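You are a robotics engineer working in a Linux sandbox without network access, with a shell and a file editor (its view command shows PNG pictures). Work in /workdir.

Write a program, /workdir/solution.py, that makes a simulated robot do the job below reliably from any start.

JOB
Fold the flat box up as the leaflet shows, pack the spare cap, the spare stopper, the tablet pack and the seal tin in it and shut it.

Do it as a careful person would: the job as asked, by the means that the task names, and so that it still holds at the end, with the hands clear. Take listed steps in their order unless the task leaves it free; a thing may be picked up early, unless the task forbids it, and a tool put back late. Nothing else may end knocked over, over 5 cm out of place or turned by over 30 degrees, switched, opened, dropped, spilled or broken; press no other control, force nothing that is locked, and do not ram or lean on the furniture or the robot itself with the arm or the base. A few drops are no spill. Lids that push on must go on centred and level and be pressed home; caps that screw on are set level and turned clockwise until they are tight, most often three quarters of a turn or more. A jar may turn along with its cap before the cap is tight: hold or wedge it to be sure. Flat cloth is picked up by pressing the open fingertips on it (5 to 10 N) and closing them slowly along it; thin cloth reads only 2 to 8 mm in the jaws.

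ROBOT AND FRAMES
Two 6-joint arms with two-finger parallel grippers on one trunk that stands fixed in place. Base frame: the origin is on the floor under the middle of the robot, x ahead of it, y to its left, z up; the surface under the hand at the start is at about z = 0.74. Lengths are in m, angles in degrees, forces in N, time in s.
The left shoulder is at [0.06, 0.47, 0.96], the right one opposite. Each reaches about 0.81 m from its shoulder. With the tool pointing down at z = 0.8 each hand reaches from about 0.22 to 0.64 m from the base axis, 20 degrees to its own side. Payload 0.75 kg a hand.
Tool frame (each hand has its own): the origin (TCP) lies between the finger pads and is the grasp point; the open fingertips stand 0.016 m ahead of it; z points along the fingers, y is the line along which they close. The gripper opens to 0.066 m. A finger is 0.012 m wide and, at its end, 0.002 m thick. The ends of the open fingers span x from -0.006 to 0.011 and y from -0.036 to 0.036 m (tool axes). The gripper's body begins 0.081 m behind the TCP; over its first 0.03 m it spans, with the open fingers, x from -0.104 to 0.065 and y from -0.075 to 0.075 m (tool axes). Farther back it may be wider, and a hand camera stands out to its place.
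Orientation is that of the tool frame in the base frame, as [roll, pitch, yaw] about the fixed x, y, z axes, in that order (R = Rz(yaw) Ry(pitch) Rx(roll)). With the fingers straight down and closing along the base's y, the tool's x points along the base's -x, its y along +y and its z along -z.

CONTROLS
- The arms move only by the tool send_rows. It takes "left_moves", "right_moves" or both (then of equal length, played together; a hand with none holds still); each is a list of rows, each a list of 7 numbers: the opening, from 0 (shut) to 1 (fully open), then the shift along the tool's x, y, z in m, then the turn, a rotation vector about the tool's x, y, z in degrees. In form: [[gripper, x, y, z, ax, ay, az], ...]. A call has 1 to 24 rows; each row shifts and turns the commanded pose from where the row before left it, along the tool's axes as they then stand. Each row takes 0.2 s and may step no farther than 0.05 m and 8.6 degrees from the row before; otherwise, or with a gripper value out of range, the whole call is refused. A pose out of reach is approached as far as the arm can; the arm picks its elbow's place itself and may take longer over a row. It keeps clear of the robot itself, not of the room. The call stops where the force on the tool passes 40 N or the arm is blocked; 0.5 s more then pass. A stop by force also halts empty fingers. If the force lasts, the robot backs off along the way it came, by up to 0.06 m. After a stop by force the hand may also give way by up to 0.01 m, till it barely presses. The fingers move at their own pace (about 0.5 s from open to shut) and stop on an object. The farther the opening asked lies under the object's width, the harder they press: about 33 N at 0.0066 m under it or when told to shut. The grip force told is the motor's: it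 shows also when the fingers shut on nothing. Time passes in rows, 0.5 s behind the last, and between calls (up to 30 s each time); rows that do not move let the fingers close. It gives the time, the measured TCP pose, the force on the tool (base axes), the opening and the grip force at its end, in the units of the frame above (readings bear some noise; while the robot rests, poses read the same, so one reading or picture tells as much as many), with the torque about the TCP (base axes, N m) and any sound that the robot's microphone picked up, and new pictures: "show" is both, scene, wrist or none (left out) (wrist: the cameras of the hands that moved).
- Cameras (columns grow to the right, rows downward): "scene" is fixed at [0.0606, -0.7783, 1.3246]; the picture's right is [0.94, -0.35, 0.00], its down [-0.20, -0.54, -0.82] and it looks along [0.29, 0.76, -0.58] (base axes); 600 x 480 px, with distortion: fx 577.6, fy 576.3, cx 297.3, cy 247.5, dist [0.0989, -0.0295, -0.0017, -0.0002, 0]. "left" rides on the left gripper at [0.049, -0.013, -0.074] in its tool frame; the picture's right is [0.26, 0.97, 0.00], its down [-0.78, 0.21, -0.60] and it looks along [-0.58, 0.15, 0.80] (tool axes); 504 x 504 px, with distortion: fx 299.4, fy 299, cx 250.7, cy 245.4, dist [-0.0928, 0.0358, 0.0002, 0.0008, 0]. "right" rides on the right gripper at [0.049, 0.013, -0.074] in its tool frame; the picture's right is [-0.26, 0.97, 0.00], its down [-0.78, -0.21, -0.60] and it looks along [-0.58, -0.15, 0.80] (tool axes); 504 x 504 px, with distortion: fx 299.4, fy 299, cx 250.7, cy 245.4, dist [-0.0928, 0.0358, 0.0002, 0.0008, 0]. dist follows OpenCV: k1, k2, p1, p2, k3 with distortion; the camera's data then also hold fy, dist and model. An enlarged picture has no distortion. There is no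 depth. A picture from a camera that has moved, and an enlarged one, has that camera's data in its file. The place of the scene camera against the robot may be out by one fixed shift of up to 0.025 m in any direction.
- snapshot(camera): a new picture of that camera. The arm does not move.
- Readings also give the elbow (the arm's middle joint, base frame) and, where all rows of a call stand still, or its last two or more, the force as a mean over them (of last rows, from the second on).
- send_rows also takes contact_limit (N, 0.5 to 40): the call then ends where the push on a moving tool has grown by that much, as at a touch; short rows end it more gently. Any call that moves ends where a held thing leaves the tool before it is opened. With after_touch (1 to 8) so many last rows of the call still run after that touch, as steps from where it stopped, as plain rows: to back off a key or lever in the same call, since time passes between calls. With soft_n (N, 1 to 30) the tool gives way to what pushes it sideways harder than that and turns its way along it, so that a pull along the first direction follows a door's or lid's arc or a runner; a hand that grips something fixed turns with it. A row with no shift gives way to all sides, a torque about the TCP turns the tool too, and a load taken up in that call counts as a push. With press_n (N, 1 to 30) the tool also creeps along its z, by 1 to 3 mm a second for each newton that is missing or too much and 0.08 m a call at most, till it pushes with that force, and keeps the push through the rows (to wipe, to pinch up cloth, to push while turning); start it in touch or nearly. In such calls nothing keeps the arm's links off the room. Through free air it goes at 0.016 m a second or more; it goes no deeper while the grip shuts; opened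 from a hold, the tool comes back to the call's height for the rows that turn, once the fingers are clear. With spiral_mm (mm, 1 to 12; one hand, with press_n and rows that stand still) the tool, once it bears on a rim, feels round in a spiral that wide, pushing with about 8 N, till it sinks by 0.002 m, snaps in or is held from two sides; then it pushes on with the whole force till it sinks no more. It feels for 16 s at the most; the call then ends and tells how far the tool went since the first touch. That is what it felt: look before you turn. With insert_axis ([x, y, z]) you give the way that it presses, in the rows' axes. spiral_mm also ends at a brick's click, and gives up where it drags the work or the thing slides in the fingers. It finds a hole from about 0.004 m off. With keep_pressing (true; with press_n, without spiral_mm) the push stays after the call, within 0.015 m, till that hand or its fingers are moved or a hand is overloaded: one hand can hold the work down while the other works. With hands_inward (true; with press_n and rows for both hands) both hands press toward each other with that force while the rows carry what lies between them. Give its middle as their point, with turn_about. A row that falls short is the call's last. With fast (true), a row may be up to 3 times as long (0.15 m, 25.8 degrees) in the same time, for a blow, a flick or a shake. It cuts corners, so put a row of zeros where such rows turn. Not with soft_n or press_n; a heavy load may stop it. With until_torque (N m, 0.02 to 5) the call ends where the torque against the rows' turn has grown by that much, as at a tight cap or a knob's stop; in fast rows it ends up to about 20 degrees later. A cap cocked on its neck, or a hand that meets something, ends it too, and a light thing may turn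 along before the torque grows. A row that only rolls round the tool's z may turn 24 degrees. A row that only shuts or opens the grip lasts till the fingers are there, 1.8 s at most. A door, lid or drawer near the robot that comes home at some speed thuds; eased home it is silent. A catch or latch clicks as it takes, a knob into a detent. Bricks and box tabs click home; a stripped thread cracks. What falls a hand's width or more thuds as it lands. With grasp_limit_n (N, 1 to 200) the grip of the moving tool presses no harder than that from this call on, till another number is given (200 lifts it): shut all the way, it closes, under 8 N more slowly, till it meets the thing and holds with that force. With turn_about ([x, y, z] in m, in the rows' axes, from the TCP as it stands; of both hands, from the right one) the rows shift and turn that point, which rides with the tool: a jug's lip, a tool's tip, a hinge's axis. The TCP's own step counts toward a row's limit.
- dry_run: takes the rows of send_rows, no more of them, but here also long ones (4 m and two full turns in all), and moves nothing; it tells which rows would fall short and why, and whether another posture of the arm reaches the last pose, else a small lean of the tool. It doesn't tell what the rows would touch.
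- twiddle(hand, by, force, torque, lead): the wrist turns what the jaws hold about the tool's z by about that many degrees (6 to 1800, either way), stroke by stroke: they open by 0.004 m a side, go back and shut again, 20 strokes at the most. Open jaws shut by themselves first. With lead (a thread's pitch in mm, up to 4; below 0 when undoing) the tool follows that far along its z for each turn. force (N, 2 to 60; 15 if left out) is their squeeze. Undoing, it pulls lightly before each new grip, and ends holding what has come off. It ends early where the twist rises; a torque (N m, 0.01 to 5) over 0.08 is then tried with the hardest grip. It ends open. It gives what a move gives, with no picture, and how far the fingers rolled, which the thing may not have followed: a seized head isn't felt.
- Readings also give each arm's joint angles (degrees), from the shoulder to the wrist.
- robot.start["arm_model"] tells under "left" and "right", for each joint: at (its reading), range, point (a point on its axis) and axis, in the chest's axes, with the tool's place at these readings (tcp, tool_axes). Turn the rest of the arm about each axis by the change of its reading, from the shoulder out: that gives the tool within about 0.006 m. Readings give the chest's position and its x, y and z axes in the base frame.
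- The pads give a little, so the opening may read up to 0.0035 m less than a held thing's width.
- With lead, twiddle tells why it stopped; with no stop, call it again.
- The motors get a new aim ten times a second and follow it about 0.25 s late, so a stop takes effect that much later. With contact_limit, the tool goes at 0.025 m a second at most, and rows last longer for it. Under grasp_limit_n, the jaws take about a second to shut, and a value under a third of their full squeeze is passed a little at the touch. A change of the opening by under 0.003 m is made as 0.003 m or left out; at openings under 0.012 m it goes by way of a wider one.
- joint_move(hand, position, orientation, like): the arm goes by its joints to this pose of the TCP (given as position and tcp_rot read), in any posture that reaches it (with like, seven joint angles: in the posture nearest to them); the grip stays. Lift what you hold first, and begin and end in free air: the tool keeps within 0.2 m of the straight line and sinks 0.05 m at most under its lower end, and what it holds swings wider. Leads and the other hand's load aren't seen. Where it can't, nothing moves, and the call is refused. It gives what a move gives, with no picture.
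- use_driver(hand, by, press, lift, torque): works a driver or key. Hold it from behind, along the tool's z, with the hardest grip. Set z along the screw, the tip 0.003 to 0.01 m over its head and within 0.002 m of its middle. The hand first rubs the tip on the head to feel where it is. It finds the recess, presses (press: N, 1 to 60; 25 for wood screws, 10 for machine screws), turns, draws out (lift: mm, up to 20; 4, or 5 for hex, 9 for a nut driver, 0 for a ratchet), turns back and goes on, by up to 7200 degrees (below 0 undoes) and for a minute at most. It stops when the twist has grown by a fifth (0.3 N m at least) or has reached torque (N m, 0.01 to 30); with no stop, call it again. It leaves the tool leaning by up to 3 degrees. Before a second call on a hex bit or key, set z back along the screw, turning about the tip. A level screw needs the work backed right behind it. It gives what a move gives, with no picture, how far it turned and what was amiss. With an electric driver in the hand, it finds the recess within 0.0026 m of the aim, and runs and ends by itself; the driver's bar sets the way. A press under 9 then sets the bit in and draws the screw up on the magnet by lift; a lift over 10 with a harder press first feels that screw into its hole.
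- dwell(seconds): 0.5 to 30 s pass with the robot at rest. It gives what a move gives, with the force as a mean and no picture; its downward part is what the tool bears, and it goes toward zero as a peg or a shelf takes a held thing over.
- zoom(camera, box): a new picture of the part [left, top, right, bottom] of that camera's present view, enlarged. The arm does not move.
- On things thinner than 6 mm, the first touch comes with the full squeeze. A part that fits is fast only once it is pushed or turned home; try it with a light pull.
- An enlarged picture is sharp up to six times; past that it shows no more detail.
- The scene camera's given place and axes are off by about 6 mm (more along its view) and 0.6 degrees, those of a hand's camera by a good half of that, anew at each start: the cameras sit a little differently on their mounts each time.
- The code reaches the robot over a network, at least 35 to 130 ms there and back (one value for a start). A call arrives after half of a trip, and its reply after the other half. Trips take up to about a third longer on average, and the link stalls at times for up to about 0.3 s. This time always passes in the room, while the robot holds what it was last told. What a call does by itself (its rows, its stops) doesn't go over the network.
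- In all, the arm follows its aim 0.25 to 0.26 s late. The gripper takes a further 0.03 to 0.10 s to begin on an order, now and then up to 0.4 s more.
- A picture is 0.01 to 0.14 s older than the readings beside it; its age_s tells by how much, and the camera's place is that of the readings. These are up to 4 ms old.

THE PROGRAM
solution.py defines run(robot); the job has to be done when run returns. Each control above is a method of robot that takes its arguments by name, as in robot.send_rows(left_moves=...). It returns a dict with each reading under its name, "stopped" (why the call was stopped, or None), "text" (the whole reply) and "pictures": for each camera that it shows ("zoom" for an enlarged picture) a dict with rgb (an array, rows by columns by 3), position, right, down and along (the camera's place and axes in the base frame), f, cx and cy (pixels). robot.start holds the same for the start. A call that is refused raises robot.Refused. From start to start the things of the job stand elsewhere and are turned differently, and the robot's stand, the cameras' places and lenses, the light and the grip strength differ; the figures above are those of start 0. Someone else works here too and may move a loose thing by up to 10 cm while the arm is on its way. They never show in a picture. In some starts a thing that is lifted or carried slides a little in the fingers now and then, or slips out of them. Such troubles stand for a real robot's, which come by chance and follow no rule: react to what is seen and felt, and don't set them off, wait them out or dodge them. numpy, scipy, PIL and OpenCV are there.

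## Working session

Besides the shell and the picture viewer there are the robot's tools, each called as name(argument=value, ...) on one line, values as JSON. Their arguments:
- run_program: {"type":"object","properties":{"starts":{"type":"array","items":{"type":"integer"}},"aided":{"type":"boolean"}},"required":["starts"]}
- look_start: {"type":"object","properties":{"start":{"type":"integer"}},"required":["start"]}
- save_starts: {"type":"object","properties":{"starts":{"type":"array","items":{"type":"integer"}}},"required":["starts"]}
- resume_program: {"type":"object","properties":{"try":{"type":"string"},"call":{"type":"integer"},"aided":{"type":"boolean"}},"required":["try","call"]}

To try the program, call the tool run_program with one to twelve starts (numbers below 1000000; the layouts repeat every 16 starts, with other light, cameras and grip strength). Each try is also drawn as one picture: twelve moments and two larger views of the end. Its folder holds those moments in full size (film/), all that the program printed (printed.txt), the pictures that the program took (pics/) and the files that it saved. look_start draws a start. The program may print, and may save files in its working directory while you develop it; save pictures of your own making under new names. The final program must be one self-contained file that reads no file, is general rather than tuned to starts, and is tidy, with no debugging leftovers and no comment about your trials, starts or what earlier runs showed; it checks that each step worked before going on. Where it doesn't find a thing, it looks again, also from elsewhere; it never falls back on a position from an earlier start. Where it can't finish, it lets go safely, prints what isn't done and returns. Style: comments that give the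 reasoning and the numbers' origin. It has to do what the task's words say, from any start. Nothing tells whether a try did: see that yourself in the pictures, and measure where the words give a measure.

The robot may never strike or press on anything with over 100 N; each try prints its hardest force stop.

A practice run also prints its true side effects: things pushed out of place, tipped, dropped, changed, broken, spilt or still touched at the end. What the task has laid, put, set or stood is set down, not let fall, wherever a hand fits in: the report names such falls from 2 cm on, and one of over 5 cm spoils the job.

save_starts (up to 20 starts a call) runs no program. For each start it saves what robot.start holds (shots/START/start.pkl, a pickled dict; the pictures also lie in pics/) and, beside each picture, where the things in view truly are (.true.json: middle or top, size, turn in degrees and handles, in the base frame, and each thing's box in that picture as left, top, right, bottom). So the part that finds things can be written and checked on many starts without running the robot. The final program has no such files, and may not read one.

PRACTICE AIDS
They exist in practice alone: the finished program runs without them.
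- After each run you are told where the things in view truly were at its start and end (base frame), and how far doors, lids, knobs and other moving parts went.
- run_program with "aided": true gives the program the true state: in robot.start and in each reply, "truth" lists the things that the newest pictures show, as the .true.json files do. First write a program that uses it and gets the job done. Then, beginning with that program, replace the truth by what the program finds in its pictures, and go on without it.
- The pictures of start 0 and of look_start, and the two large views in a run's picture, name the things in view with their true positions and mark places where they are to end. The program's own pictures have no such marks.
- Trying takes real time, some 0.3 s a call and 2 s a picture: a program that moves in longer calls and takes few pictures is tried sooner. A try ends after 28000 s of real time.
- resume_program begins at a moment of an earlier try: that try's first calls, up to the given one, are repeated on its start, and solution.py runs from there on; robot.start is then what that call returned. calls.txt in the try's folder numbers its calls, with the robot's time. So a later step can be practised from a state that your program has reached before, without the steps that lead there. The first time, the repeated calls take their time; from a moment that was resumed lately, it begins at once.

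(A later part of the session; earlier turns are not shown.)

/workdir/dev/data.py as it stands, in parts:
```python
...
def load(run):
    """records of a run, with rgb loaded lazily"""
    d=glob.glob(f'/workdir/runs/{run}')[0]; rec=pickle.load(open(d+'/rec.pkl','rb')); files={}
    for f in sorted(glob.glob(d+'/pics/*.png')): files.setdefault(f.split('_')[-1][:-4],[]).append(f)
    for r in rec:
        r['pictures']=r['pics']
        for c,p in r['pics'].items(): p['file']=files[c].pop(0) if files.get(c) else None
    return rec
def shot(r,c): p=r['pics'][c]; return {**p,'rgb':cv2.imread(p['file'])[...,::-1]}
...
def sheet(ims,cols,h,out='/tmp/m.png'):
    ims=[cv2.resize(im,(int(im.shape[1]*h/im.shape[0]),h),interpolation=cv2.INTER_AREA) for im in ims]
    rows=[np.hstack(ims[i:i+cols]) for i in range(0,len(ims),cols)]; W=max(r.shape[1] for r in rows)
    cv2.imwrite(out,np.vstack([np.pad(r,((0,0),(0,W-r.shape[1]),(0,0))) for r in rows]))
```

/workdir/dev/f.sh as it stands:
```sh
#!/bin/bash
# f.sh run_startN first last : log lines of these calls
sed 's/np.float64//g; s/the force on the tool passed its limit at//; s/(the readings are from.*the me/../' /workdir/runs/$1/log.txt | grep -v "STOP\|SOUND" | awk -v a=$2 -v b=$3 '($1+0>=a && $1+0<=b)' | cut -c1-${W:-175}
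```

```bash
cd /workdir; cat src/d_see.py
```

```text
# --------------------------------------------------------------------------------------------------
# Seeing.  Only the hand cameras are used: they can be put where the view is free.
# --------------------------------------------------------------------------------------------------
# The table as a grid of cells, x along the first axis.
CELL, CORNER = 3.0, vec(90, -660)
GRID = np.dstack([*np.meshgrid(CORNER[0] + CELL * np.arange(240), CORNER[1] + CELL * np.arange(440), indexing="ij"),
                  np.full((240, 440), TABLE)])
# A colour cast shifts log(red / blue) alike for all things; the card lies this far above the blue table.
CARD_WARMTH = 0.83


class Picture:
    """A hand camera's picture, with the motor angles at which it was taken."""

    def __init__(self, arm, shot):
        self.arm, self.q = arm, arm.q.copy()
        self.eye, self.axes = arm.camera()
        self.focal, self.middle = vec(shot["f"], shot.get("fy", shot["f"])), vec(shot["cx"], shot["cy"])
        self.dist = shot.get("dist", np.zeros(5))
        rgb = shot["rgb"].astype(np.float32) + 1
        red, green, blue = np.log(cv2.GaussianBlur(rgb, (0, 0), 1.0)).transpose(2, 0, 1)
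        self.light = (red + green + blue) / 3
        lit = self.light > np.log(30)
        counts = gaussian_filter1d(np.histogram((red - blue)[self.light > np.log(55)], np.arange(-0.7, 0.91, 0.01))[0] * 1.0, 2)
        cast = -0.695 + 0.01 * (counts[:65] + counts[83:148]).argmax()
        # Warmth is 0 on the table, 1 on card and about 0.45 on anything grey; both are close to 0.05 in greenness.
        self.warmth, self.greenness = (red - blue - cast) / CARD_WARMTH, green - (red + blue) / 2
        plain = lit & (np.abs(self.greenness - 0.05) < 0.14)
        self.card, self.table = plain & (np.abs(self.warmth - 1.05) < 0.3), plain & (np.abs(self.warmth) < 0.2)
        # Brightness counts from that of the table; white paper may come close to its hue, but is much brighter.
        self.light -= np.median(self.light[self.table | self.card] if (self.table | self.card).any() else self.light)
        self.table &= self.light < 0.4
        # This mix is nought for the table in light and in shade, so its steps lie just on the card's edges.
        self.cover = cv2.GaussianBlur(rgb[..., 0] - np.float32(np.exp(cast)) * rgb[..., 2], (0, 0), 0.6)

    def move(self, twist):
        self.eye, self.axes = self.eye + twist[:3], expm(twist[3:]) @ self.axes

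    def pixels(self, points):
        p = (points - self.eye) @ self.axes
        xy = p[..., :2] / np.maximum(p[..., 2:], 1)
        r2 = np.minimum((xy ** 2).sum(-1, keepdims=True), 2)
        k1, k2, p1, p2 = self.dist[:4]
        xy = xy * (1 + k1 * r2 + k2 * r2 ** 2 + 2 * (xy @ vec(p2, p1))[..., None]) + r2 * vec(p2, p1)
        return xy * self.focal + self.middle

    def sample(self, image, points):
        """The image's values at these points in space; nought outside the picture."""
        pixels = self.pixels(points)
        return map_coordinates(np.float32(image), [pixels[..., 1], pixels[..., 0]], order=1)

    def evidence(self):
        """For each cell of the table: 1 if its ray shows card, -1 if bare table, else 0."""
        return self.sample(1.0 * self.card - self.table, GRID)

    def shadow(self, solids, twist=np.zeros(6)):
        """The cells that these convex solids hide from the camera, were it moved by the twist."""
        mask, turn = np.zeros(GRID.shape[:2], np.uint8), expm(twist[3:])
        for corners in solids:
            rays = (corners - self.eye - twist[:3]) @ turn
            cells = (self.eye[:2] + rays[:, :2] * (self.eye[2] - TABLE) / np.maximum(-rays[:, 2:], 15) - CORNER) / CELL
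            cv2.fillConvexPoly(mask, cv2.convexHull(np.int32(16 * cells[:, ::-1])), 1, shift=4)
        return mask

    def edges(self, box, reach):
        """Looks for the box's edges up to `reach` pixels from where they should be.

        Returns the points, their directions and panels, how far off each edge was found (mm), and how sure that is.
        """
        points, across, panels, backed = box.contours(self.eye)
        pixel = norm(points - self.eye, axis=1) / self.focal[0]
        steps = np.arange(-reach - 4, reach + 4.1, 0.5)
        line = points[:, None] + across[:, None] * (pixel[:, None] * steps)[..., None]
        card, table, cover, light = (self.sample(image, line) for image in (self.card, self.table, self.cover, self.light))
        inner, outer, before, after = np.s_[:, :-16], np.s_[:, 16:], np.s_[:, 7:-9], np.s_[:, 9:-7]
        bare = (cover[before] - cover[after]) / np.maximum(cover[inner], 5) * (card[inner] > 0.5) * (table[outer] > 0.5)
        # Card before card shows only as a step in brightness.
        shaded = np.abs(light[before] - light[after]) * (card[inner] > 0.5) * (card[outer] > 0.5)
        strength = np.where(backed[:, None], shaded / 0.03, bare / 0.08)
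        best = (strength * (1 - 0.3 * np.abs(steps[8:-8]) / reach)).argmax(1)
        inside = (best > 0) & (best < strength.shape[1] - 1)
        a, b, c = (strength[np.arange(len(best)), np.clip(best + k, 0, strength.shape[1] - 1)] for k in (-1, 0, 1))
        offset = steps[best + 8] + 0.2 * ~backed + 0.25 * np.clip((a - c) / np.minimum(a - 2 * b + c, -1e-6), -1, 1)
        found = inside & (b > 1)
        sigma = pixel * np.where(backed, 2, 1)
        return points[found], across[found], panels[found], (offset * pixel)[found], sigma[found]


def search(score, spread, rounds=7, count=150):
    """The best offset in a normal distribution with this covariance, by drawing closer round the best draws."""
    random = np.random.default_rng(0)
    draws, scores = np.zeros((1, len(spread))), [score(np.zeros(len(spread)))]
    middle, cloud = draws[0], spread
    for _ in range(rounds):
        new = random.multivariate_normal(middle, cloud, count, method="eigh")
        draws, scores = np.vstack([draws, new]), scores + [score(d) for d in new]
        elite = draws[np.argsort(scores)[-count // 8:]]
        middle, cloud = elite[len(elite) // 2:].mean(0), 1.5 * np.cov(elite.T) + 0.1 * cloud
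    return draws[np.argmax(scores)]


def refine(pictures, box, spread, wobble, reaches):
    """Fits the box and the cameras to the edges in the pictures.

    `spread` is how far each of the box's numbers may be out, `wobble` the covariance of a camera's shift and turn.
    Returns the box, the edges' information matrix, and for each edge that was found its panel and whether it fits.
    """
    n = len(spread)
    prior = np.diag(np.r_[1 / (np.square(spread) + 1e-6), np.zeros(6 * len(pictures))])
    prior[n:, n:] = np.kron(np.eye(len(pictures)), np.linalg.inv(wobble))
    total = np.zeros(len(prior))
    for reach in reaches:
        rows, offsets, seen = [], [], []
        for i, picture in enumerate(pictures):
            points, across, panels, offset, sigma = picture.edges(box, reach)
            J = np.zeros((len(points), len(prior)))
            J[:, :n] = box.leverage(points, across, panels)
            J[:, n + 6 * i:n + 6 * i + 6] = -np.c_[across, np.cross(points - picture.eye, across)]
            rows.append(J / sigma[:, None])
            offsets.append(offset / sigma)
            seen.append(panels)
        J, offsets = np.vstack(rows), np.concatenate(offsets)
        step, scale = np.zeros(len(prior)), max(reach / 6, 0.5)
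        for _ in range(10):
            left = offsets - J @ step
            weights = 1 / (scale ** 2 + left ** 2)
            information = J.T @ (J * weights[:, None])
            step = np.linalg.solve(information + prior, J.T @ (weights * offsets) - prior @ total)
        total += step
        box = box.changed(step[:n])
        box = box.bent({k: 0.0 for k, angle in box.angles.items() if angle < 0})
        for i, picture in enumerate(pictures):
            picture.move(step[n + 6 * i:n + 6 * i + 6])
    return box, information, np.concatenate(seen), np.abs(left) < 1.2


def solids(box):
    return [box.corners(panel) for panel in PANELS]


# What a calibrated camera's place (mm) and turn may still be out by, from posture to posture.
WOBBLE = np.diag(np.r_[[0.4] * 3, rad([0.1] * 3)] ** 2)
# Sizes of an arm's errors as the task gives them: a few degrees at the wrist, some millimetres at the mounts.
ERROR_SIZES = np.r_[rad([1.5, 0.7, 0.7, 5, 2.5, 4]), [3] * 3, rad([0.6, 0.6]), [4] * 3, rad([0.3] * 3)]


class Calibration:
    """The flat blank is a target of known shape: each picture of it tells where the camera truly was."""

    def __init__(self, arms, pictures):
        self.arms, self.sightings = arms, []
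        self.first = self.blank = self.find_blank(pictures)
        self.sizes = np.r_[ERROR_SIZES, ERROR_SIZES, 40, 40, 8]
        self.state, self.covariance = np.zeros(37), np.eye(37)

    @staticmethod
    def find_blank(pictures):
        """Slides the blank's outline, at all turns, over what the pictures show on the table."""
        evidence, found = np.float32(sum(picture.evidence() for picture in pictures)), []
        for yaw in range(-180, 180, 5):
            template = np.zeros((221, 221), np.float32)
            for corners in solids(Box((0, 0), yaw)):
                cv2.fillConvexPoly(template, cv2.convexHull(np.int32(corners[:, 1::-1] / CELL + 110.5)), 1)
            score = cv2.filter2D(evidence, -1, template, borderType=cv2.BORDER_CONSTANT)
            found.append((score.max(), GRID.reshape(-1, 3)[score.argmax()], yaw))
        score, centre, yaw = max(found, key=lambda f: f[0] * (1 if abs(f[2]) < 90 else 0.9))
        if score < 0.4 * template.sum():
            raise Trouble("the flat box is not to be seen")
        return Box(centre, yaw)

    def unpack(self, state):
        x = state * self.sizes
        return dict(zip(HANDS, (x[:17], x[17:34]))), self.first.changed(x[34:])

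    def misfit(self, state, sightings):
        """For each sighting, the twist from the camera as it was seen (in the blank's frame) to the camera as modelled."""
        errors, blank = self.unpack(state)
        R, t = blank.frame()
        twists = []
        for arm, q, eye, axes, _ in sightings:
            place, turned = arm.camera(q, errors[arm.name])
            twists.append(np.r_[place - t - R @ eye, logm(turned @ (R @ axes).T)])
        return twists

    def sighting(self, picture, weight=None):
        return picture.arm, picture.q, self.blank.local(picture.eye), self.blank.frame()[0].T @ picture.axes, weight

    def doubt(self, picture):
        """The covariance of the picture's camera against the blank, as things stand."""
        sighting = [self.sighting(picture)]
        J = np.array([self.misfit(self.state + 0.01 * d, sighting)[0] for d in np.eye(37)]).T / 0.01
        return J @ self.covariance @ J.T + WOBBLE

    def add(self, picture):
        """Takes in a picture; returns whether the blank was found in it."""
        picture.eye, picture.axes = picture.arm.camera(picture.q)
        doubt, evidence, parts = self.doubt(picture), picture.evidence(), solids(self.blank)
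        if deg(np.sqrt(np.trace(doubt[3:, 3:]))) > 1:
            picture.move(search(lambda twist: (evidence * picture.shadow(parts, twist)).sum(), 2 * doubt))
        _, information, _, fits = refine([picture], self.blank, np.zeros(17), 4 * doubt, (20, 14, 10, 6, 4, 3))
        if fits.sum() < 40 or fits.mean() < 0.8:
            return False
        covariance = np.linalg.inv(information[17:, 17:] / 4 + np.linalg.inv(100 * doubt)) + WOBBLE
        self.sightings.append(self.sighting(picture, np.linalg.cholesky(np.linalg.inv(covariance)).T))
        fit = least_squares(lambda state: np.concatenate(
            [state] + [s[4] @ twist for s, twist in zip(self.sightings, self.misfit(state, self.sightings))]),
            self.state, loss="soft_l1", f_scale=2.5, max_nfev=8)
        self.state, self.covariance = fit.x, np.linalg.inv(fit.jac.T @ fit.jac)
        errors, self.blank = self.unpack(self.state)
        for hand, arm in self.arms.items():
            arm.errors = errors[hand]
        return True


def locate(pictures, guesses, doubts, reach):
    """The box as the pictures show it, or None.

    It is expected within about `reach` of one of the guesses, but the creases in `doubts` may be bent anyhow.
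    """
    evidence = [picture.evidence() for picture in pictures]

    def covered(box):
        parts = solids(box)
        return sum((cells * picture.shadow(parts)).sum() for picture, cells in zip(pictures, evidence))

    def matched(box):
        """Panels that stand before other card do not change the silhouette, so their edges count too."""
        total = covered(box)
        for picture in pictures:
            _, _, panels, offset, sigma = picture.edges(box, 3)
            total += 3 * (MOVES_WITH[panels][:, [HINGES.index(k) for k in doubts]].any(1) / (1 + (offset / sigma / 2) ** 2)).sum()
        return total

    def slid(box, spread):
        return box.changed(search(lambda d: covered(box.changed(d)), np.diag([spread, spread, spread / 3]) ** 2, 5, 60 + 2 * spread))

    box = expected = max((slid(guess, reach) for guess in guesses), key=covered)
    # Sides and ears sag a little while others are worked on, till the front wall locks them.
    loose = np.r_[6, 6, 2, [4 if k in doubts else 2 * (k in TRAY and box.angles[k] > 2 and not box.latched) for k in HINGES]]
    for first in (True, False):
        box = box if first else slid(box, 4)
        if len(doubts) > 1:
            bent = lambda d: box.bent({k: np.clip(expected.angles[k] + a, 0, 110) for k, a in zip(doubts, d)})
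            box = bent(search(lambda d: covered(bent(d)) - 0.3 * np.abs(d).sum(), 900 * np.eye(len(doubts)), 6, 80))
        for k in doubts if len(doubts) == 1 else ():
            box = max((box.bent({k: a}) for a in range(0, 130, 3)),
                      key=lambda b: (covered if first else matched)(b) - 0.2 * abs(b.angles[k] - expected.angles[k]))
        box, _, _, fits = refine(pictures, box, loose, WOBBLE, (8, 5, 3))
    return box if fits.sum() > 60 and fits.mean() > 0.75 else None


def disc(radius):
    return cv2.getStructuringElement(cv2.MORPH_ELLIPSE, (2 * int(radius / CELL) + 1,) * 2)


class Table:
    """Which part of the table is free: whatever stands on it hides its blue from every side."""

    def __init__(self, pictures, blank):
        free = sum(cv2.erode(np.uint8(picture.evidence() < -0.5), disc(4)) for picture in pictures) > 0
        free |= (blank.distance(GRID.reshape(-1, 3)) < 1).reshape(free.shape)
        # Holes up to the size of the loose things are closed: those will be moved.
        self.free = cv2.morphologyEx(np.uint8(free), cv2.MORPH_CLOSE, disc(42))
        x, self.y, start = GRID[:, 0, 0], GRID[0, :, 1], int((400 - CORNER[0]) / CELL)
        self.front = np.percentile(x[start - np.cumprod(self.free[start::-1], 0).sum(0).astype(int) + 1][np.abs(self.y) < 330], 60)
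        self.back = minimum_filter1d(400 + CELL * np.cumprod(self.free[start:], 0).sum(0), 15)
        self.back[self.back < 440] = 700

    def far_limit(self, y):
        return np.interp(y, self.y, self.back)


class Item:
    """One of the four things.  `colour` picks its pixels, which fill a solid from `low` to its top, `inset` smaller."""

    def __init__(self, name, length, width, height, colour, spot, closing, low=0.0, inset=0.0):
        self.name, self.width, self.height, self.colour, self.spot, self.closing = name, width, height, colour, spot, closing
        self.round, self.radius = length == width, length / 2 if length == width else np.hypot(length, width) / 2
        ring = ([(width / 2 - inset) * bearing(a) for a in range(0, 360, 20)] if self.round else
                [vec(a * length / 2, b * width / 2, 0) for a in (-1, 1) for b in (-1, 1)])
        self.solid = np.array([p + z * UP for p in ring for z in (low, height)])
        self.place, self.yaw = None, 0.0

    def find(self, picture):
        """(misfit, foot, yaw) for each blob of this colour that has the thing's size and shape."""
        mask = cv2.morphologyEx(np.uint8(picture.sample(self.colour(picture), GRID) > 0.5), cv2.MORPH_CLOSE, disc(4))
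        found = []
        for outline in cv2.findContours(cv2.morphologyEx(mask, cv2.MORPH_OPEN, disc(4)), cv2.RETR_EXTERNAL, cv2.CHAIN_APPROX_NONE)[0]:
            if not 400 < cv2.contourArea(outline) * CELL ** 2 < 9000:
                continue
            blob = cv2.fillConvexPoly(np.zeros_like(mask), cv2.convexHull(outline), 1)
            share = 1 - self.solid[:, 2].mean() / (picture.eye[2] - TABLE)
            foot = GRID[blob > 0].mean(0) * share + (picture.eye * LEVEL + TABLE * UP) * (1 - share)
            around = np.abs(picture.evidence())[cv2.dilate(blob, disc(21)) > cv2.dilate(blob, disc(12))]
            if (np.abs(picture.pixels(foot) - picture.middle) > 235).any() or around.mean() < 0.5:
                continue
            shadows = {yaw: picture.shadow([foot + self.solid @ rot_z(rad(yaw)).T]) for yaw in range(0, 1 if self.round else 180, 2)}
            misfits = {yaw: 1 - (shadow & blob).sum() / (shadow | blob).sum() for yaw, shadow in shadows.items()}
            yaw = min(misfits, key=misfits.get)
            found.append((misfits[yaw], foot, yaw))
        return [f for f in found if f[0] < 0.3]

    def update(self, pictures, reach=1000):
        """Takes the best sighting within `reach` of where the thing was; returns whether there was one."""
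        found = [f for picture in pictures for f in self.find(picture) if self.place is None or norm(f[1] - self.place) < reach]
        if found:
            _, self.place, self.yaw = min(found, key=lambda f: f[0])
        return bool(found)


def items():
    """In the order of packing, each with its place in the box (u, v) and the line along which the fingers close there.

    The wings come down 80 mm either side of the middle.  The places leave 15 mm to them and at least 10 mm between the
    things; the low tin lies where a finger later holds the front wall.
    """
    return [Item("tablet pack", 75, 42, 20, lambda p: (p.greenness > 0.25) & (p.warmth < 0.8), (-26, -31), 90),
            Item("seal tin", 50, 50, 19, lambda p: (p.greenness > 0.22) & (p.warmth > 1.3), (-37, 26), 0, low=19, inset=5.5),
            Item("spare cap", 50, 50, 24, lambda p: (p.warmth < -0.3) & (np.abs(p.greenness) < 0.25), (39, 26), 0),
            Item("spare stopper", 39, 39, 26, lambda p: (p.light < -0.4) & (np.abs(p.warmth - 0.45) < 0.27) & (p.greenness < 0.2),
                 (46, -31), 90, low=23, inset=2.5)]
```

```bash
cd /workdir; W=150 dev/f.sh 074_start7 520 595 | tail -40; cat dev/data.py; cat dev/t_pack.py; cat src/f_shut.py | head -40
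```

```text
554 ('trouble', 'the seal tin is not to be seen') |  | d 2,-1 1 | 
590 ('trouble', 'the seal tin is not to be seen') |  | d 2,-1 1 | 
import sys,pickle,glob,cv2,numpy as np,os
sys.path.insert(0,'/workdir')
import solution as S
from solution import *
def load(run):
    """records of a run, with rgb loaded lazily"""
    d=glob.glob(f'/workdir/runs/{run}')[0]; rec=pickle.load(open(d+'/rec.pkl','rb')); files={}
    for f in sorted(glob.glob(d+'/pics/*.png')): files.setdefault(f.split('_')[-1][:-4],[]).append(f)
    for r in rec:
        r['pictures']=r['pics']
        for c,p in r['pics'].items(): p['file']=files[c].pop(0) if files.get(c) else None
    return rec
def shot(r,c): p=r['pics'][c]; return {**p,'rgb':cv2.imread(p['file'])[...,::-1]}
def overlay(pic,rgb,box,scale=1):
    im=cv2.resize(np.ascontiguousarray(rgb[...,::-1]),None,fx=scale,fy=scale,interpolation=cv2.INTER_CUBIC); P,A,_,B=box.contours(pic.eye)
    for u,b in zip((pic.pixels(P)+.5)*scale-.5,B):
        if abs(u).max()<3000: cv2.circle(im,(int(u[0]*16),int(u[1]*16)),12,(0,255,0) if b else (0,0,255),-1,cv2.LINE_AA,4)
    return im
def sheet(ims,cols,h,out='/tmp/m.png'):
    ims=[cv2.resize(im,(int(im.shape[1]*h/im.shape[0]),h),interpolation=cv2.INTER_AREA) for im in ims]
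    rows=[np.hstack(ims[i:i+cols]) for i in range(0,len(ims),cols)]; W=max(r.shape[1] for r in rows)
    cv2.imwrite(out,np.vstack([np.pad(r,((0,0),(0,W-r.shape[1]),(0,0))) for r in rows]))
"""t_pack.py run...: where the things land against the hand"""
from data import *
for run in sys.argv[1:]:
    rec=load(run); looks=pickle.load(open(f'/workdir/runs/{run}/looks.pkl','rb')); l=looks[-1]; err=l['errors']
    def arm(h,r):
        a=Arm.__new__(Arm); a.name=h; a.side=1 if h=='left' else -1; a.shoulder=vec(60,470*a.side,0)+1000*np.array(rec[0]['chest position']); a.errors=err[h]; a.read(r); return a
    boxes=[];b=None
    for r in rec: b=true_box(r,b); boxes.append(b)
    L=Box(*l['true']); T0=boxes[l['call']]; turn=L.yaw-T0.yaw
    cal=lambda p: L.centre+rot_z(rad(turn))@(p-T0.centre)
    print(run); pos={}
    for i,r in enumerate(rec):
        for k,v in truth(r).items():
            if any(w in k for w in('cap','stopper','pack','tin')): pos[k]=cal(1000*np.array(v.get('centre') or v.get('top')))
        if boxes[i].angles['back']<35 or i==0: continue
        B=Box(cal(boxes[i].centre),boxes[i].yaw+turn)
        for h in HANDS:
            rows=r['kw'].get(h+'_moves')
            if rows and len(rows)==2 and not any(rows[0][1:]) and 30<arm(h,rec[i-1]).width:
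                a=arm(h,r if rows[0][0]==0 else rec[i-1]); p=a.point((0,0,TIP)); k=min(pos,key=lambda k:norm((pos[k]-p)[:2])); R=a.true()[1]
                if norm((pos[k]-p)[:2])<20: print('  ',i,h[0],'grip' if rows[0][0]==0 else 'open',k,'hand',B.local(p),'thing-hand box',(B.local(pos[k])-B.local(p))[:2],'tool',(R.T@((pos[k]-p)*LEVEL))[:2],'z axis',(B.frame()[0].T@R[:,2]).round(2)*100)


# --------------------------------------------------------------------------------------------------
# Packing and shutting.  The lid has no catch: it stays shut by the friction of its flap, which
# springs against the front wall.  So the flap is left short of square and is pushed in by a finger.
# --------------------------------------------------------------------------------------------------
class Packer(Folder):
    firmer = 0.0

    def way_in(self, box, item, behind):
        """Where the fingertips pass on their way to a thing's place; from behind, they have to get over the raised lid."""
        u, v = item.spot
        return ([box.at(u, -270, 185), box.at(u, -140, 185)] if behind else []) + [box.at(u, v, 70)]

    def pack(self, item):
        hand, there = self.pick(item, self.box.at(*item.spot, CARD), self.box.yaw + item.closing)
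        here = self.arms[hand].goal.p
        way = self.way_in(self.box, item, self.box.local(here)[1] < -90)
        self.carry(hand, [here * LEVEL + (TABLE + 62) * UP] + way, there)
        self.set_down(hand, item, there, item.width + 8)

    def on_front(self, box, g):
        """The left fingers either side of the front wall, leaning out of the lid's way."""
        return Pose(box.at(-43, 70.8, 33), tool(-box.way(-1, 0, 1), box.way(0, 1)), g)

    def on_lid(self, box, back, lid, reach=122):
        """The open right hand's front fingertip on the lid, `reach` from its crease."""
        box = box.bent({"back": back, "lid": lid})
        # Near the crease the hand leans less, which lifts the rear finger over it.
        lean = np.interp(back + lid, (60, 152), (50, 34)) - 0.25 * max(100 - reach, 0)
        # While the lid leans back, its end bears on the finger's outer face, which slopes by 22.6 degrees.
        face = box.way(0, -np.sin(rad(lean - 22.6)), np.cos(rad(lean - 22.6)))
        tip = box.at(0, -117 - reach, 0, "lid") if 90 - back - lid < lean - 22.6 else box.at(0, -255, 0, "lid") - (138 - reach) * face
        return Pose(tip, tool(-box.way(0, -np.tan(rad(lean)), 1), box.way(0, 1)), SPAN, (0, SPAN / 2 + 2, TIP))

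    def on_corner(self, box, lid, press=3.5, push=0, behind=0):
        """The right hand's front fingertip on the lid, its rear one behind the back wall.

        The front one slides toward the crease as the lid goes down; its friction then keeps the box from sliding away.
        """
```

```bash
cd /workdir/dev; cat dev3.py; cat go.sh ex.sh f.sh s.sh mk.sh; python3 - <<'E'
from data import *
rec=load('074_start7')
ims=[]
for i,r in enumerate(rec):
    if i>505 and i<560 and r['pics']:
        print(i,list(r['pics']))
E
```

```text
import sys,base64,time
FAKE=False; AID=False
def short(k): return k if isinstance(k,str) else k[0].replace(' ear','E')+'NxF'[k[1]+1]
class Dev(Job):
    off=None; shown={}; looks=[]; marks={}
    def __init__(s,robot):
        if STATE: robot.start={**robot.start,'pictures':{h:dict(position=[0,0,0],right=[1,0,0],down=[0,1,0],along=[0,0,1]) for h in HANDS}}
        super().__init__(robot)
    def tbox(s):
        "true box in the calibrated frame"
        s.tb=b=true_box(s.robot.rec[-1],getattr(s,'tb',None))
        if s.off is None: return b
        return Box(s.off[0]+rot_z(rad(s.off[2]))@(b.centre-s.off[1]),b.yaw+s.off[2],b.angles)
    def take(s,r):
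        super().take(r)
        if 'truth' in r: s.tbox()
    def note(s,t):
        if isinstance(t,Calibration):
            if 'truth' in s.robot.start: T=true_box(s.robot.start); s.off=(s.box.centre,T.centre,s.box.yaw-T.yaw)
            E=t.misfit(t.state,t.sightings)
            return log(s.robot.n,'cal',len(E),'chi',max(norm(x[4]@e) for x,e in zip(t.sightings,E)).round(1),'blank',s.box.centre[:2],round(s.box.yaw,1),'front',s.table.front,'back',s.far_limit([-300,-150,0,150,300]),[(i.name[-3:],i.place[:2].round().tolist()) for i in s.items])
        if t[0]=='LOOK': return 0 if FAKE else s.looked(*t[1:])
        if FAKE: return log('   ',t) if t[0] in('arrange','trouble') else 0
        if 'truth' not in s.robot.start: return log(s.robot.n,t)
        if s.table: s.mark(s.robot.n,True)
        b=s.tbox(); a=b.angles; new={k:v for k,v in a.items() if abs(v-s.shown.get(k,0))>=1.5}; s.shown={**s.shown,**new}
        f=lambda v:','.join(f'{x:.0f}' for x in v); W=s.box.frame()[0].T; d=s.box.local(b.centre)
        log(s.robot.n,t,'|',' '.join(f"{short(k)}={v:.0f}" for k,v in new.items()),f'| d {f(d[:2])} {b.yaw-s.box.yaw:.0f}',*(['tilt',t] if (t:=truth(s.robot.rec[-1]).get('flat box',{}).get('tilt')) else []),'|',
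            ' '.join(f"{h[0]} {f(s.box.local(k.point()))} e {f(W@(k.point()-k.goal.p))} F {f(W@k.force)} w{k.width:.0f}" for h,k in s.arms.items() if k.point()[2]<TABLE+150))
    def looked(s,box,doubts,guesses,reach):
        T=s.tbox() if 'truth' in s.robot.start else None
        pk=lambda b:b and (b.centre,b.yaw,b.angles)
        s.looks.append(dict(n=s.robot.n,call=len(s.robot.rec)-1,guess=pk(guesses[0]),guesses=[pk(g) for g in guesses],reach=reach,true=pk(T),box=pk(box),doubts=list(doubts),errors={h:a.errors for h,a in s.arms.items()},mount={h:(a.mount,a.shoulder) for h,a in s.arms.items()})); pickle.dump(s.looks,open('looks.pkl','wb'))
        if box is None: return log(s.robot.n,'LOOK failed')
        old,s.box=s.box,box; s.mark(s.robot.n,True); s.box=old
        log(s.robot.n,'LOOK',box.centre[:2],round(box.yaw,1),' '.join(f'{short(k)}={box.angles[k]:.0f}'+(f'({T.angles[k]:.0f})' if T and abs(T.angles[k]-box.angles[k])>2 else '') for k in HINGES if k in doubts or T and abs(T.angles[k]-box.angles[k])>5),
            *(['POSE OFF',(box.centre-T.centre)[:2],round(box.yaw-T.yaw,1)] if T and (norm(box.centre-T.centre)>3 or abs(box.yaw-T.yaw)>1.5) else []))
    def mark(s,name,quiet=False):
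        if FAKE: return
        st=dict(arms={h:{**vars(a),'goal':vars(a.goal)} for h,a in s.arms.items()},box=(s.box.centre,s.box.yaw,s.box.angles),off=s.off,
                table={**vars(s.table),'free':np.packbits(s.table.free)},items=[(i.place,i.yaw) for i in s.items],tb=(s.tb.centre,s.tb.yaw,s.tb.angles) if hasattr(s,'tb') else None)
        if quiet: s.marks[name]=pickle.dumps((s.robot.n,st)); return
        pickle.dump((s.robot.n,st),open(f'mark_{name}.pkl','wb')); log('MARK',name,s.robot.n)
    def restore(s,blob):
        s.robot.n,st=pickle.loads(blob)
        for h,a in st['arms'].items(): vars(s.arms[h]).update(a); s.arms[h].goal=Pose(**a['goal'])
        s.box=Box(*st['box']); s.off=st['off']; s.table=Table.__new__(Table); vars(s.table).update(st['table']); s.table.free=np.unpackbits(s.table.free).reshape(GRID.shape[:2]); s.far_limit=s.table.far_limit
        if st['tb']: s.tb=Box(*st['tb'])
        for i,(p,y) in zip(s.items,st['items']): i.place,i.yaw=p,y
    def steps(s,first='survey',last=None):
        if STATE: s.restore(base64.b64decode(STATE))
        L=[f.__name__ for f,_ in STEPS]
        for name in L[L.index(first):L.index(last or L[-1])+1]:
            log('==',name); getattr(s,name)(); s.mark(name)
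    def fine(s,t,keys=FRONT):
        a=s.tbox().angles; s.note((t,)+tuple(round(a[k],1) for k in keys))
    def stepwise(s,keys=FRONT,when=lambda poses,pace:True):
        "from now on each pose of a move is a call of its own, and is logged"
        move=s.move
        def split(hand,poses,pace=30,**o):
            if not isinstance(poses,list) or not when(poses,pace): return move(hand,poses,pace,**o)
            for p in poses:
                move(hand,p,pace,**{**o,'rest':0}); a=s.arms[hand]; b=s.tbox(); f=lambda v:','.join(f'{x:.1f}' for x in v)
                log(s.robot.n,'   ',f([b.angles[k] for k in keys]),'tips',f(b.local(a.point((0,-a.width/2,TIP)))[1:]),'|',f(b.local(a.point((0,a.width/2,TIP)))[1:]),f'w {a.width:.1f}/{p.g:.1f} f',s.reading[hand+'_finger_force'],'F',f(b.frame()[0].T@a.force),'box',f(s.box.local(b.centre)[:2]),'tilt',truth(s.robot.rec[-1]).get('flat box',{}).get('tilt'))
        s.move=split
#!/bin/bash
# go.sh first last [run mark]
cd /workdir; echo "def main(robot): Dev(robot).steps('$1','$2')" > dev/x_go.py; [ -n "$EXTRA" ] && echo "$EXTRA" >> dev/x_go.py
if [ -n "$3" ]; then dev/mk.sh x_go.py runs/$3/mark_$4.pkl; grep "MARK $4" runs/$3/log.txt; else dev/mk.sh x_go.py; fi
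#!/bin/bash
# ex.sh run mark-or-call  < body of main(j): experiment from any note of a run
cd /workdir; m=runs/$1/mark_$2.pkl
[ -f $m ] || { m=/tmp/mark.pkl; python3 -c "import pickle;open('$m','wb').write(pickle.load(open('runs/$1/marks.pkl','rb'))[$2])"; }
{ echo "MAXSTOPS=${MAXSTOPS:-0}"; echo "def main(robot):"; echo "    j=self=Dev(robot); j.restore(base64.b64decode(STATE))"; sed 's/^/    /'; } > dev/x_go.py
dev/mk.sh x_go.py $m; python3 -c "import pickle;print('resume $1 call',pickle.load(open('$m','rb'))[0])"
#!/bin/bash
# f.sh run_startN first last : log lines of these calls
sed 's/np.float64//g; s/the force on the tool passed its limit at//; s/(the readings are from.*the me/../' /workdir/runs/$1/log.txt | grep -v "STOP\|SOUND" | awk -v a=$2 -v b=$3 '($1+0>=a && $1+0<=b)' | cut -c1-${W:-175}
#!/bin/bash
# s.sh [run]: short summary of the last (or given) run's logs
d=$(ls -d /workdir/runs/${1}* | tail -1); p=${d%_start*}
for r in ${p}_*; do echo "== $r"; grep -E "STOP|trouble|short|failed|POSE OFF|Trouble|Error| cal " $r/log.txt | sed 's/np.float64//g; s/ | l .*//; s/ | r .*//' | cut -c1-170 | head -${N:-12}
 echo "   $(grep MARK $r/log.txt | awk '{printf "%s:%s ",$2,$3}')"; grep LOOK $r/log.txt | tail -1 | cut -c1-120; done
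#!/bin/bash
# mk.sh exp.py [markfile]: program + development layer + experiment -> solution.py
cd /workdir
cat src/*.py dev/dbg2.py dev/dev3.py > solution.py
[ -n "$2" ] && echo "STATE='$(base64 -w0 $2)'" >> solution.py
cat dev/$1 >> solution.py
python3 -c "import ast;ast.parse(open('solution.py').read())"
507 ['left']
510 ['right']
512 ['right']
525 ['left']
528 ['right']
531 ['left']
534 ['right']
537 ['left']
540 ['right']
543 ['left']
546 ['right']
549 ['left']
552 ['right']
554 ['right']
```

```bash
cd /workdir/dev; python3 - <<'E'
from data import *
rec=load('074_start7')
ims=[]
for i in (507,510,512,525,528,531,534,537):
    r=rec[i]; h=list(r['pics'])[0]; im=shot(r,h)['rgb'][...,::-1].copy(); cv2.putText(im,str(i),(5,25),0,0.8,(0,0,255),2); ims.append(im)
sheet(ims,4,400)
E
```

```text
(no output)
```

View /tmp/m.png

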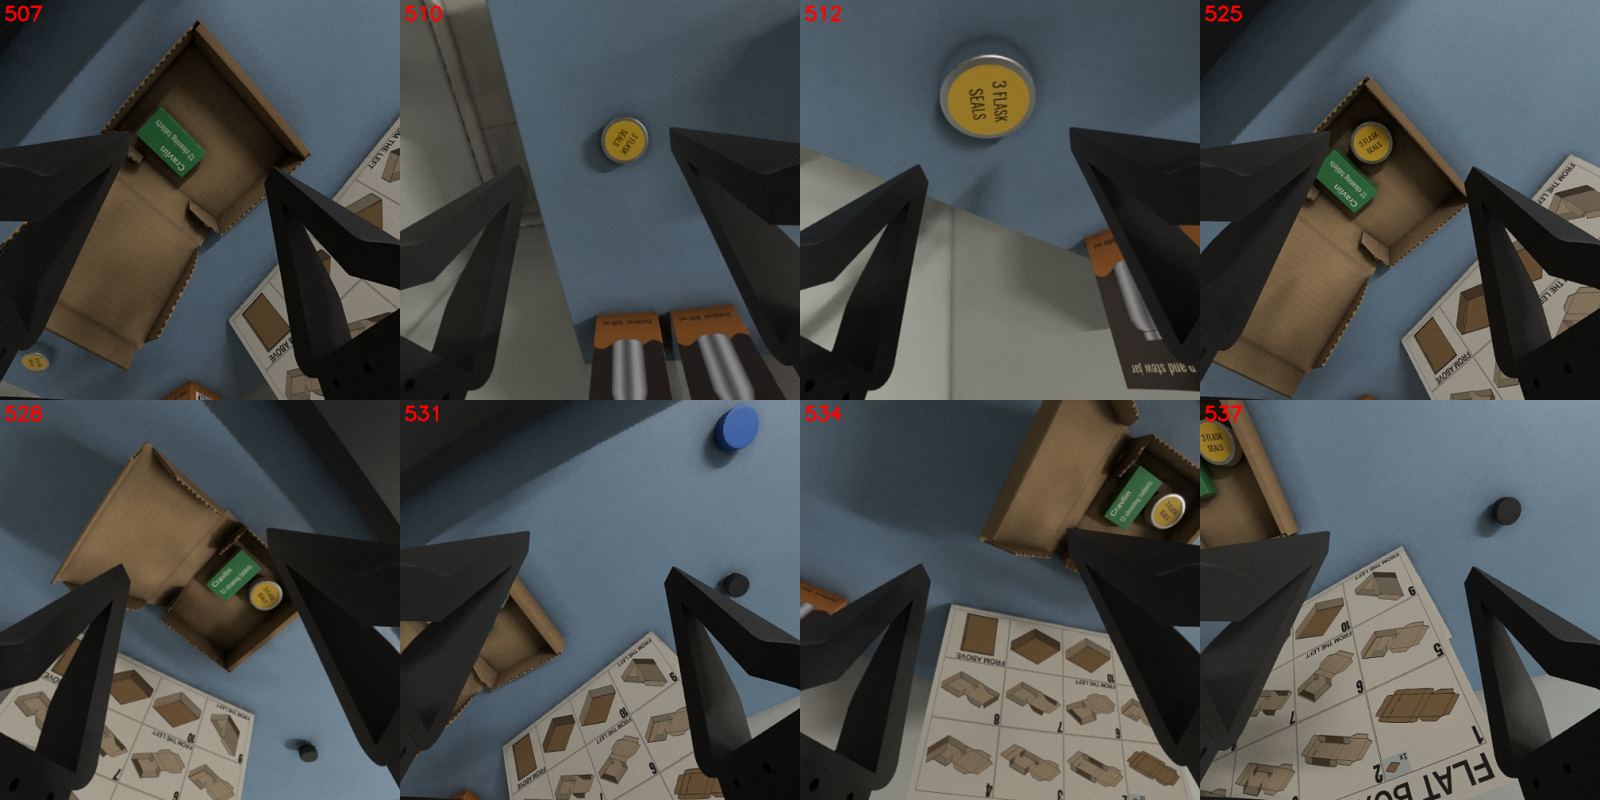

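```bash
cd /workdir/dev; cat t_look.py; cat t_item.py | head -30; cat ../src/a_core.py | sed -n 1,239p
```

```text
"""t_look.py run-glob [n...]: tracker on recorded looks; env WRONG=1 starts from the previous look"""
from data import *
import time
from multiprocessing import Pool
def cases(pattern,ns):
    for d in sorted(glob.glob(f'/workdir/runs/{pattern}/looks.pkl')):
        run=d.split('/')[-2]; L=pickle.load(open(d,'rb'))
        for i,l in enumerate(L):
            if not ns or l['n'] in ns: yield run,l,L[max(i-1,0)]
RECS={}
def pictures(run,l):
    if run not in RECS: RECS[run]=load(run)
    R=RECS[run]; r=R[l['call']]; P=[]; st=pickle.load(open('/workdir/shots/0/start.pkl','rb')); todo=[(r,h) for h in r['pics']]
    for r2 in R[max(l['call']-6,0):l['call']][::-1]:
        if r2['pics']:
            if len(todo)==1 and list(r2['pics'])!=[todo[0][1]]: todo.append((r2,list(r2['pics'])[0]))
            break
    for r,h in todo:
        a=Arm(h,st); a.errors=l['errors'][h]
        if 'mount' in l: a.mount,a.shoulder=l['mount'][h]
        else:
            r0=load('050_'+run.split('_')[1])[0]; a=Arm(h,r0); a.errors=l['errors'][h]
        a.read(r); s=shot(r,h); P.append(Picture(a,s)); P[-1].rgb=s['rgb']
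    return P
def one(c):
    run,l,prev=c; P=pictures(run,l); T=Box(*l['true']); G=Box(*l['guess']); t0=time.time()
    if os.environ.get('WRONG'): G=G.bent({k:prev['true'][2][k] for k in l['doubts']}).changed(vec(9,-8,3))
    b=locate(P,[G]+[Box(*g) for g in l.get('guesses',[0])[1:]],l['doubts'],l.get('reach',15)); ims=[overlay(p,p.rgb,b or T) for p in P]
    if b is None: return f"{run} {l['n']} NONE",ims,1
    bad={k:b.angles[k]-T.angles[k] for k in HINGES if abs(b.angles[k]-T.angles[k])>(4 if k in l['doubts'] else 5)}; off=norm(b.centre-T.centre)>3.5 or abs(b.yaw-T.yaw)>1.3
    return f"{run} {l['n']} {time.time()-t0:.0f}s {(b.centre-T.centre)[:2]} {b.yaw-T.yaw:.1f} "+' '.join(f'{short(k)}={b.angles[k]:.0f}({T.angles[k]:.0f})' for k in HINGES if k in bad or k in l['doubts']),ims,bool(bad) or off
if __name__=='__main__':
    ns=[int(x) for x in sys.argv[2:]]; cv2.setNumThreads(1)
    R=Pool(2).map(one,list(cases(sys.argv[1],ns)))
    for t,_,bad in R:
        if bad or ns or os.environ.get('ALL'): print(t)
    print(len(R),'looks',sum(r[2] for r in R),'off')
    ims=[im for _,I,bad in R if bad or ns for im in I][:8]
    if ims: sheet(ims,4 if len(ims)>2 else 2,400 if len(ims)>2 else 700)
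from data import *
D=[]
for st in (0,1,3,7,9,10,11,13):
    rec=load(f'049_start{st}'); _,err,c,yaw=pickle.load(open(f'cal_{st}.pkl','rb')); box=Box(c,yaw); T=true_box(rec[0]); arms={h:Arm(h,rec[0]) for h in HANDS}; pics=[]; things={}
    for r in rec:
        things.update(truth(r))
        for h in HANDS:
            if h in r['pics']: arms[h].errors=err[h]; arms[h].read(r); s=shot(r,h); pics.append(Picture(arms[h],s))
    D.append((st,pics,{n:box.centre+rot_z(rad(box.yaw-T.yaw))@(vec(*t['centre'])*1000-T.centre) for n,t in things.items() if 'centre' in t}))
dark=lambda p,d:(p.light < np.median(p.light[p.table | p.card]) - d)
V={}
for ins in (0,1.5): V[f'stop top {ins}']=Item("spare stopper",39,39,26,lambda p:dark(p,.55)&(np.abs(p.warmth-.45)<.3),0,0,low=26,inset=ins)
for d,low in ((.6,0),(.6,6),(.75,6)): V[f'stop dark {d} {low}']=Item("spare stopper",39,39,26,lambda p,d=d:dark(p,d)&(p.warmth<.8),0,0,low=low)
for ins in (3,4.5,5.5): V[f'tin {ins}']=Item("seal tin",50,50,19,lambda p:(p.greenness>.22)&(p.warmth>1.3),0,0,low=19,inset=ins)
for n,it in V.items():
    R=[];false=0;miss=0
    for st,pics,T in D:
        F=[(f[0],norm((f[1]-T[it.name])[:2])) for p in pics for f in it.find(p)]
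        R+=[f for f in F if f[1]<20]; false+=sum(f[1]>=20 for f in F); miss+=not any(f[1]<20 for f in F)
    R=np.array(R); print(n,'n',len(R),'misfit',np.percentile(R[:,0]*100,[10,50,90]),'err',np.percentile(R[:,1],[50,90,100]),'false',false,'miss',miss)
import re
from contextlib import suppress
from itertools import product

import cv2
import numpy as np
from scipy.ndimage import gaussian_filter1d, map_coordinates, minimum_filter1d
from scipy.optimize import least_squares
from scipy.spatial.transform import Rotation

# --------------------------------------------------------------------------------------------------
# Small geometry.  Lengths are in mm throughout, except in the robot's own calls.
# --------------------------------------------------------------------------------------------------
HANDS = ("left", "right")
TABLE = 740.0
UP = np.array([0.0, 0.0, 1.0])
LEVEL = np.array([1.0, 1.0, 0.0])
DOWN = np.diag([-1.0, 1.0, -1.0])
rad, deg, norm = np.radians, np.degrees, np.linalg.norm


def vec(*a):
    return np.array(a, float)


def unit(v):
    return v / (norm(v, axis=-1, keepdims=True) + 1e-12)


def bearing(degrees):
    return vec(np.cos(rad(degrees)), np.sin(rad(degrees)), 0)


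def rot_y(a):
    c, s = np.cos(a), np.sin(a)
    return np.array([[c, 0, s], [0, 1, 0], [-s, 0, c]])


def rot_z(a):
    c, s = np.cos(a), np.sin(a)
    return np.array([[c, -s, 0], [s, c, 0], [0, 0, 1]])


def expm(w):
    return cv2.Rodrigues(np.array(w, float))[0]


def logm(R):
    return Rotation.from_matrix(R).as_rotvec()


def tool(z, y):
    """Tool axes with the fingers along z that close as nearly along y as they can."""
    z = unit(z)
    y = unit(y - z * (z @ y))
    return np.column_stack([np.cross(y, z), y, z])


def flipped(R):
    """The same grip with the hand rolled half a turn."""
    return R * vec(-1, -1, 1)


def other(hand):
    return HANDS[hand == "left"]


class Trouble(Exception):
    """A step could not be done."""


# --------------------------------------------------------------------------------------------------
# The arms
# --------------------------------------------------------------------------------------------------
# Links as robot.start["arm_model"] gives them with all joints at zero.
TURNS = (rot_z, rot_y, rot_y, rot_z, rot_y, rot_z)
LINKS = np.array([[0, 0, 0], [59.55, 0, 300], [0, 0, 200], [0, 0, 100], [0, 0, 104.7], [0, 0, 95]])
UPPER, CRANK = np.hypot(59.55, 300), np.arctan2(59.55, 300)
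FORE, HAND = 300.0, 199.7
# The joints' ranges less a margin for the lag; the elbow is straight at 11 degrees.
Q_LOW, Q_HIGH = rad([-170, -100, 22, -171, -101, -171]), rad([170, 66, 172, 171, 122, 171])
# The joints act as springs (N m / rad) with dry friction, which shows as a play between command and reading.
GAIN = vec(70, 265, 250, 55, 70, 15)
PLAY = rad([0.05, 0.78, 0.35, 0.1, 0.15, 0.15])
SAG = rad(0.12)                 # per N m of own weight at the shoulder and the elbow
TIP = 16.0                      # fingertips ahead of the TCP
MIDDLE = vec(2.8, 0, 0)         # the fingertips' middle lies this far beside the tool's z; all poses count from it
SPAN = 66.0                     # widest opening
# Balls (x, y, z, radius; tool axes) round one finger, counted from its pad, and round the rail, cameras and wrist.
FINGER = np.array([(3, 1, 11, 6), (2, 4, 0, 10), (-8, 8, -16, 12), (8, 8, -16, 12), (-13, 13, -36, 16),
                   (13, 13, -36, 16), (0, 17, -62, 22)], float)
BODY = np.array([(0, y, -90, 22) for y in (-60, -30, 0, 30, 60)] + [(44, 0, -90, 27), (-92, 0, -120, 27), (-60, 0, -130, 26)]
                + [(0, 0, z, 36) for z in (-125, -165, -205)], float)


def chain(q):
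    """Pose of the TCP from the shoulder, and the joints' places and axes."""
    R, p, places, axes = np.eye(3), np.zeros(3), [], []
    for turn, link, a in zip(TURNS, LINKS, q):
        places.append(p)
        axes.append(R[:, 2 if turn is rot_z else 1])
        R = R @ turn(a)
        p = p + R @ link
    return p, R, np.array(places), np.array(axes)


def unchain(p, R, near):
    """Joint angles for a TCP pose from the shoulder, with the wrist's posture nearest to `near`."""
    w = p - HAND * R[:, 2]
    bend = np.arccos(np.clip((w @ w - UPPER ** 2 - FORE ** 2) / (2 * UPPER * FORE), -1, 1))
    waist = np.arctan2(w[1], w[0])
    lift = np.arctan2(np.hypot(w[0], w[1]), w[2]) - np.arctan2(FORE * np.sin(bend), UPPER + FORE * np.cos(bend))
    W = (rot_z(waist) @ rot_y(lift + bend)).T @ R
    both = [vec(waist, lift - CRANK, bend + CRANK, np.arctan2(s * W[1, 2], s * W[0, 2]),
                s * np.arccos(np.clip(W[2, 2], -1, 1)), np.arctan2(s * W[2, 1], -s * W[2, 0])) for s in (1, -1)]
    return min(both, key=lambda q: np.abs(q - near)[3:5].sum())


def within(q, margin=0):
    return bool((q > Q_LOW + rad(margin)).all() and (q < Q_HIGH - rad(margin)).all())


def sag(q):
    """How far the arm's own weight (about 0.8, 0.7 and 0.9 kg a link) pulls the joints down."""
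    p, R, places, _ = chain(q)
    reach = np.hypot(*np.array([0.68 * places[2], places[3], p - 125 * R[:, 2], places[2]])[:, :2].T) / 1000
    mass = vec(0.8, 0.7, 0.9)
    return SAG * 9.81 * vec(0, mass @ reach[:3], mass[1:] @ (reach[1:3] - reach[3]), 0, 0, 0)


class Pose:
    """Where a hand is to be: the point `at` of the tool at p, its axes R, the opening g and a push in N.

    `lead` adds the joints' play to the command; in contact that would turn into force, so there it is off.
    """

    def __init__(self, p, R, g, at=(0, 0, TIP), push=(0, 0, 0), lead=True):
        self.p, self.R, self.g, self.lead = np.array(p, float), R, float(g), lead
        self.at, self.push = np.array(at, float), np.array(push, float)

    @property
    def tcp(self):
        return self.p - self.R @ self.at

    def but(self, shift=(0, 0, 0), **changes):
        new = Pose(**{**vars(self), **changes})
        new.p = new.p + shift
        return new

    def slack(self, shift=(0, 0, 0), **changes):
        return self.but(shift, push=(0, 0, 0), lead=True, **changes)

    def toward(self, other, t):
        return Pose(self.p + t * (other.p - self.p), self.R @ expm(t * logm(self.R.T @ other.R)),
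                    self.g + t * (other.g - self.g), other.at, self.push + t * (other.push - self.push), other.lead)


class Arm:
    """One arm: what its motors read, what it was told, and where its hand truly is."""

    def __init__(self, name, start):
        self.name = name
        self.side = 1 if name == "left" else -1
        self.shoulder = vec(60, 470 * self.side, 0) + 1000 * np.array(start["chest position"])
        # Errors that the pictures reveal: 6 joint zeros, the base's shift and tilt, the camera's shift and turn.
        self.errors = np.zeros(17)
        self.read(start)
        p, R = self.true()
        shot = start["pictures"][name]
        self.mount = (R.T @ (1000 * np.array(shot["position"]) - p),
                      R.T @ np.column_stack([shot[k] for k in ("right", "down", "along")]))
        self.goal = Pose(p, R, SPAN)
        self.settle()
        # The first command points straight down.
        self.told = (self.told[0], DOWN.copy())

    def settle(self):
        """Takes the command to be where the arm now rests."""
        self.told = chain(self.q - sag(self.q))[:2]
        self.aim, self.heading, self.bias = self.q.copy(), np.zeros(6), np.zeros(6)
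        self.goal = Pose(*self.true(), self.goal.g, at=(0, 0, 0))

    def read(self, reading):
        rough = rad(np.delete(reading[self.name + "_joint angles"], 2)) * vec(-self.side, 1, 1, -self.side, 1, -self.side)
        # The pose is read more finely than the joints, so the angles come from it.
        R = Rotation.from_euler("xyz", reading[self.name + "_tcp_rot"], degrees=True).as_matrix()
        q = unchain(1000 * np.array(reading[self.name + "_position"]) - self.shoulder, R, rough)
        self.q = q if np.abs(q - rough).max() < rad(0.6) else rough
        self.width = 1000 * reading[self.name + "_width"]
        self.force = np.array(reading[self.name + "_contact_force"])

    def true(self, q=None, errors=None):
        """The TCP's true pose for these motor angles."""
        e = self.errors if errors is None else errors
        p, R = chain((self.q if q is None else q) + e[:6])[:2]
        B = expm([e[9], e[10], 0])
        return self.shoulder + e[6:9] + B @ (p + R @ MIDDLE), B @ R

    def camera(self, q=None, errors=None):
        """The hand camera's true place and its axes (right, down, along)."""
        e = self.errors if errors is None else errors
        p, R = self.true(q, e)
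        return p + R @ (self.mount[0] + e[11:14]), R @ expm(e[14:]) @ self.mount[1]

    def point(self, at=None):
        p, R = self.true()
        return p + R @ (self.goal.at if at is None else np.array(at, float))

    def balls(self, q, g):
        """Middles and radii of balls that cover the hand and the forearm."""
        p, R = self.true(q)
        finger = FINGER + vec(0, g / 2, 0, 0)
        hand = np.vstack([finger, finger * vec(1, -1, 1, 1), BODY])
        places = chain(q)[2] + self.shoulder
        return np.vstack([p + (hand[:, :3] - MIDDLE) @ R.T, np.linspace(places[2], places[4], 8)]), np.r_[hand[:, 3], [34] * 8]

    def solve(self, pose, near=vec(0, 0, 0, 0, 1, 0)):
        """Motor angles for a true pose; unless told otherwise, with the forearm rolled as little as can be."""
        e = self.errors
        B = expm([e[9], e[10], 0])
        return unchain(B.T @ (pose.tcp - pose.R @ MIDDLE - self.shoulder - e[6:9]), B.T @ pose.R, near + e[:6]) - e[:6]

    def reaches(self, pose, margin=0):
        return within(self.solve(pose), margin)

    def step(self, q, pose):
        """The step that brings the motors to q: the command leads by the play, the sag and the wanted push."""
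        self.heading = np.clip(self.heading + (q - self.aim) / rad(0.15), -1, 1)
        self.aim, self.goal = q, pose
        p, R, places, axes = chain(q)
        lever = np.cross(axes, p + R @ pose.at - places) / 1000
        p0, R0 = self.told
        self.told = p, R = chain(q + self.bias + PLAY * self.heading * pose.lead - sag(q) + lever @ pose.push / GAIN)[:2]
        return p - p0, R0, logm(R0.T @ R)

    def learn(self):
        """In free air, what is left between aim and reading is the command's own offset."""
        if abs(self.aim[4]) > rad(20):
            self.bias += 0.6 * np.clip(self.aim - self.q, -rad(1.5), rad(1.5)) * (np.abs(self.heading) > 0.9)
```

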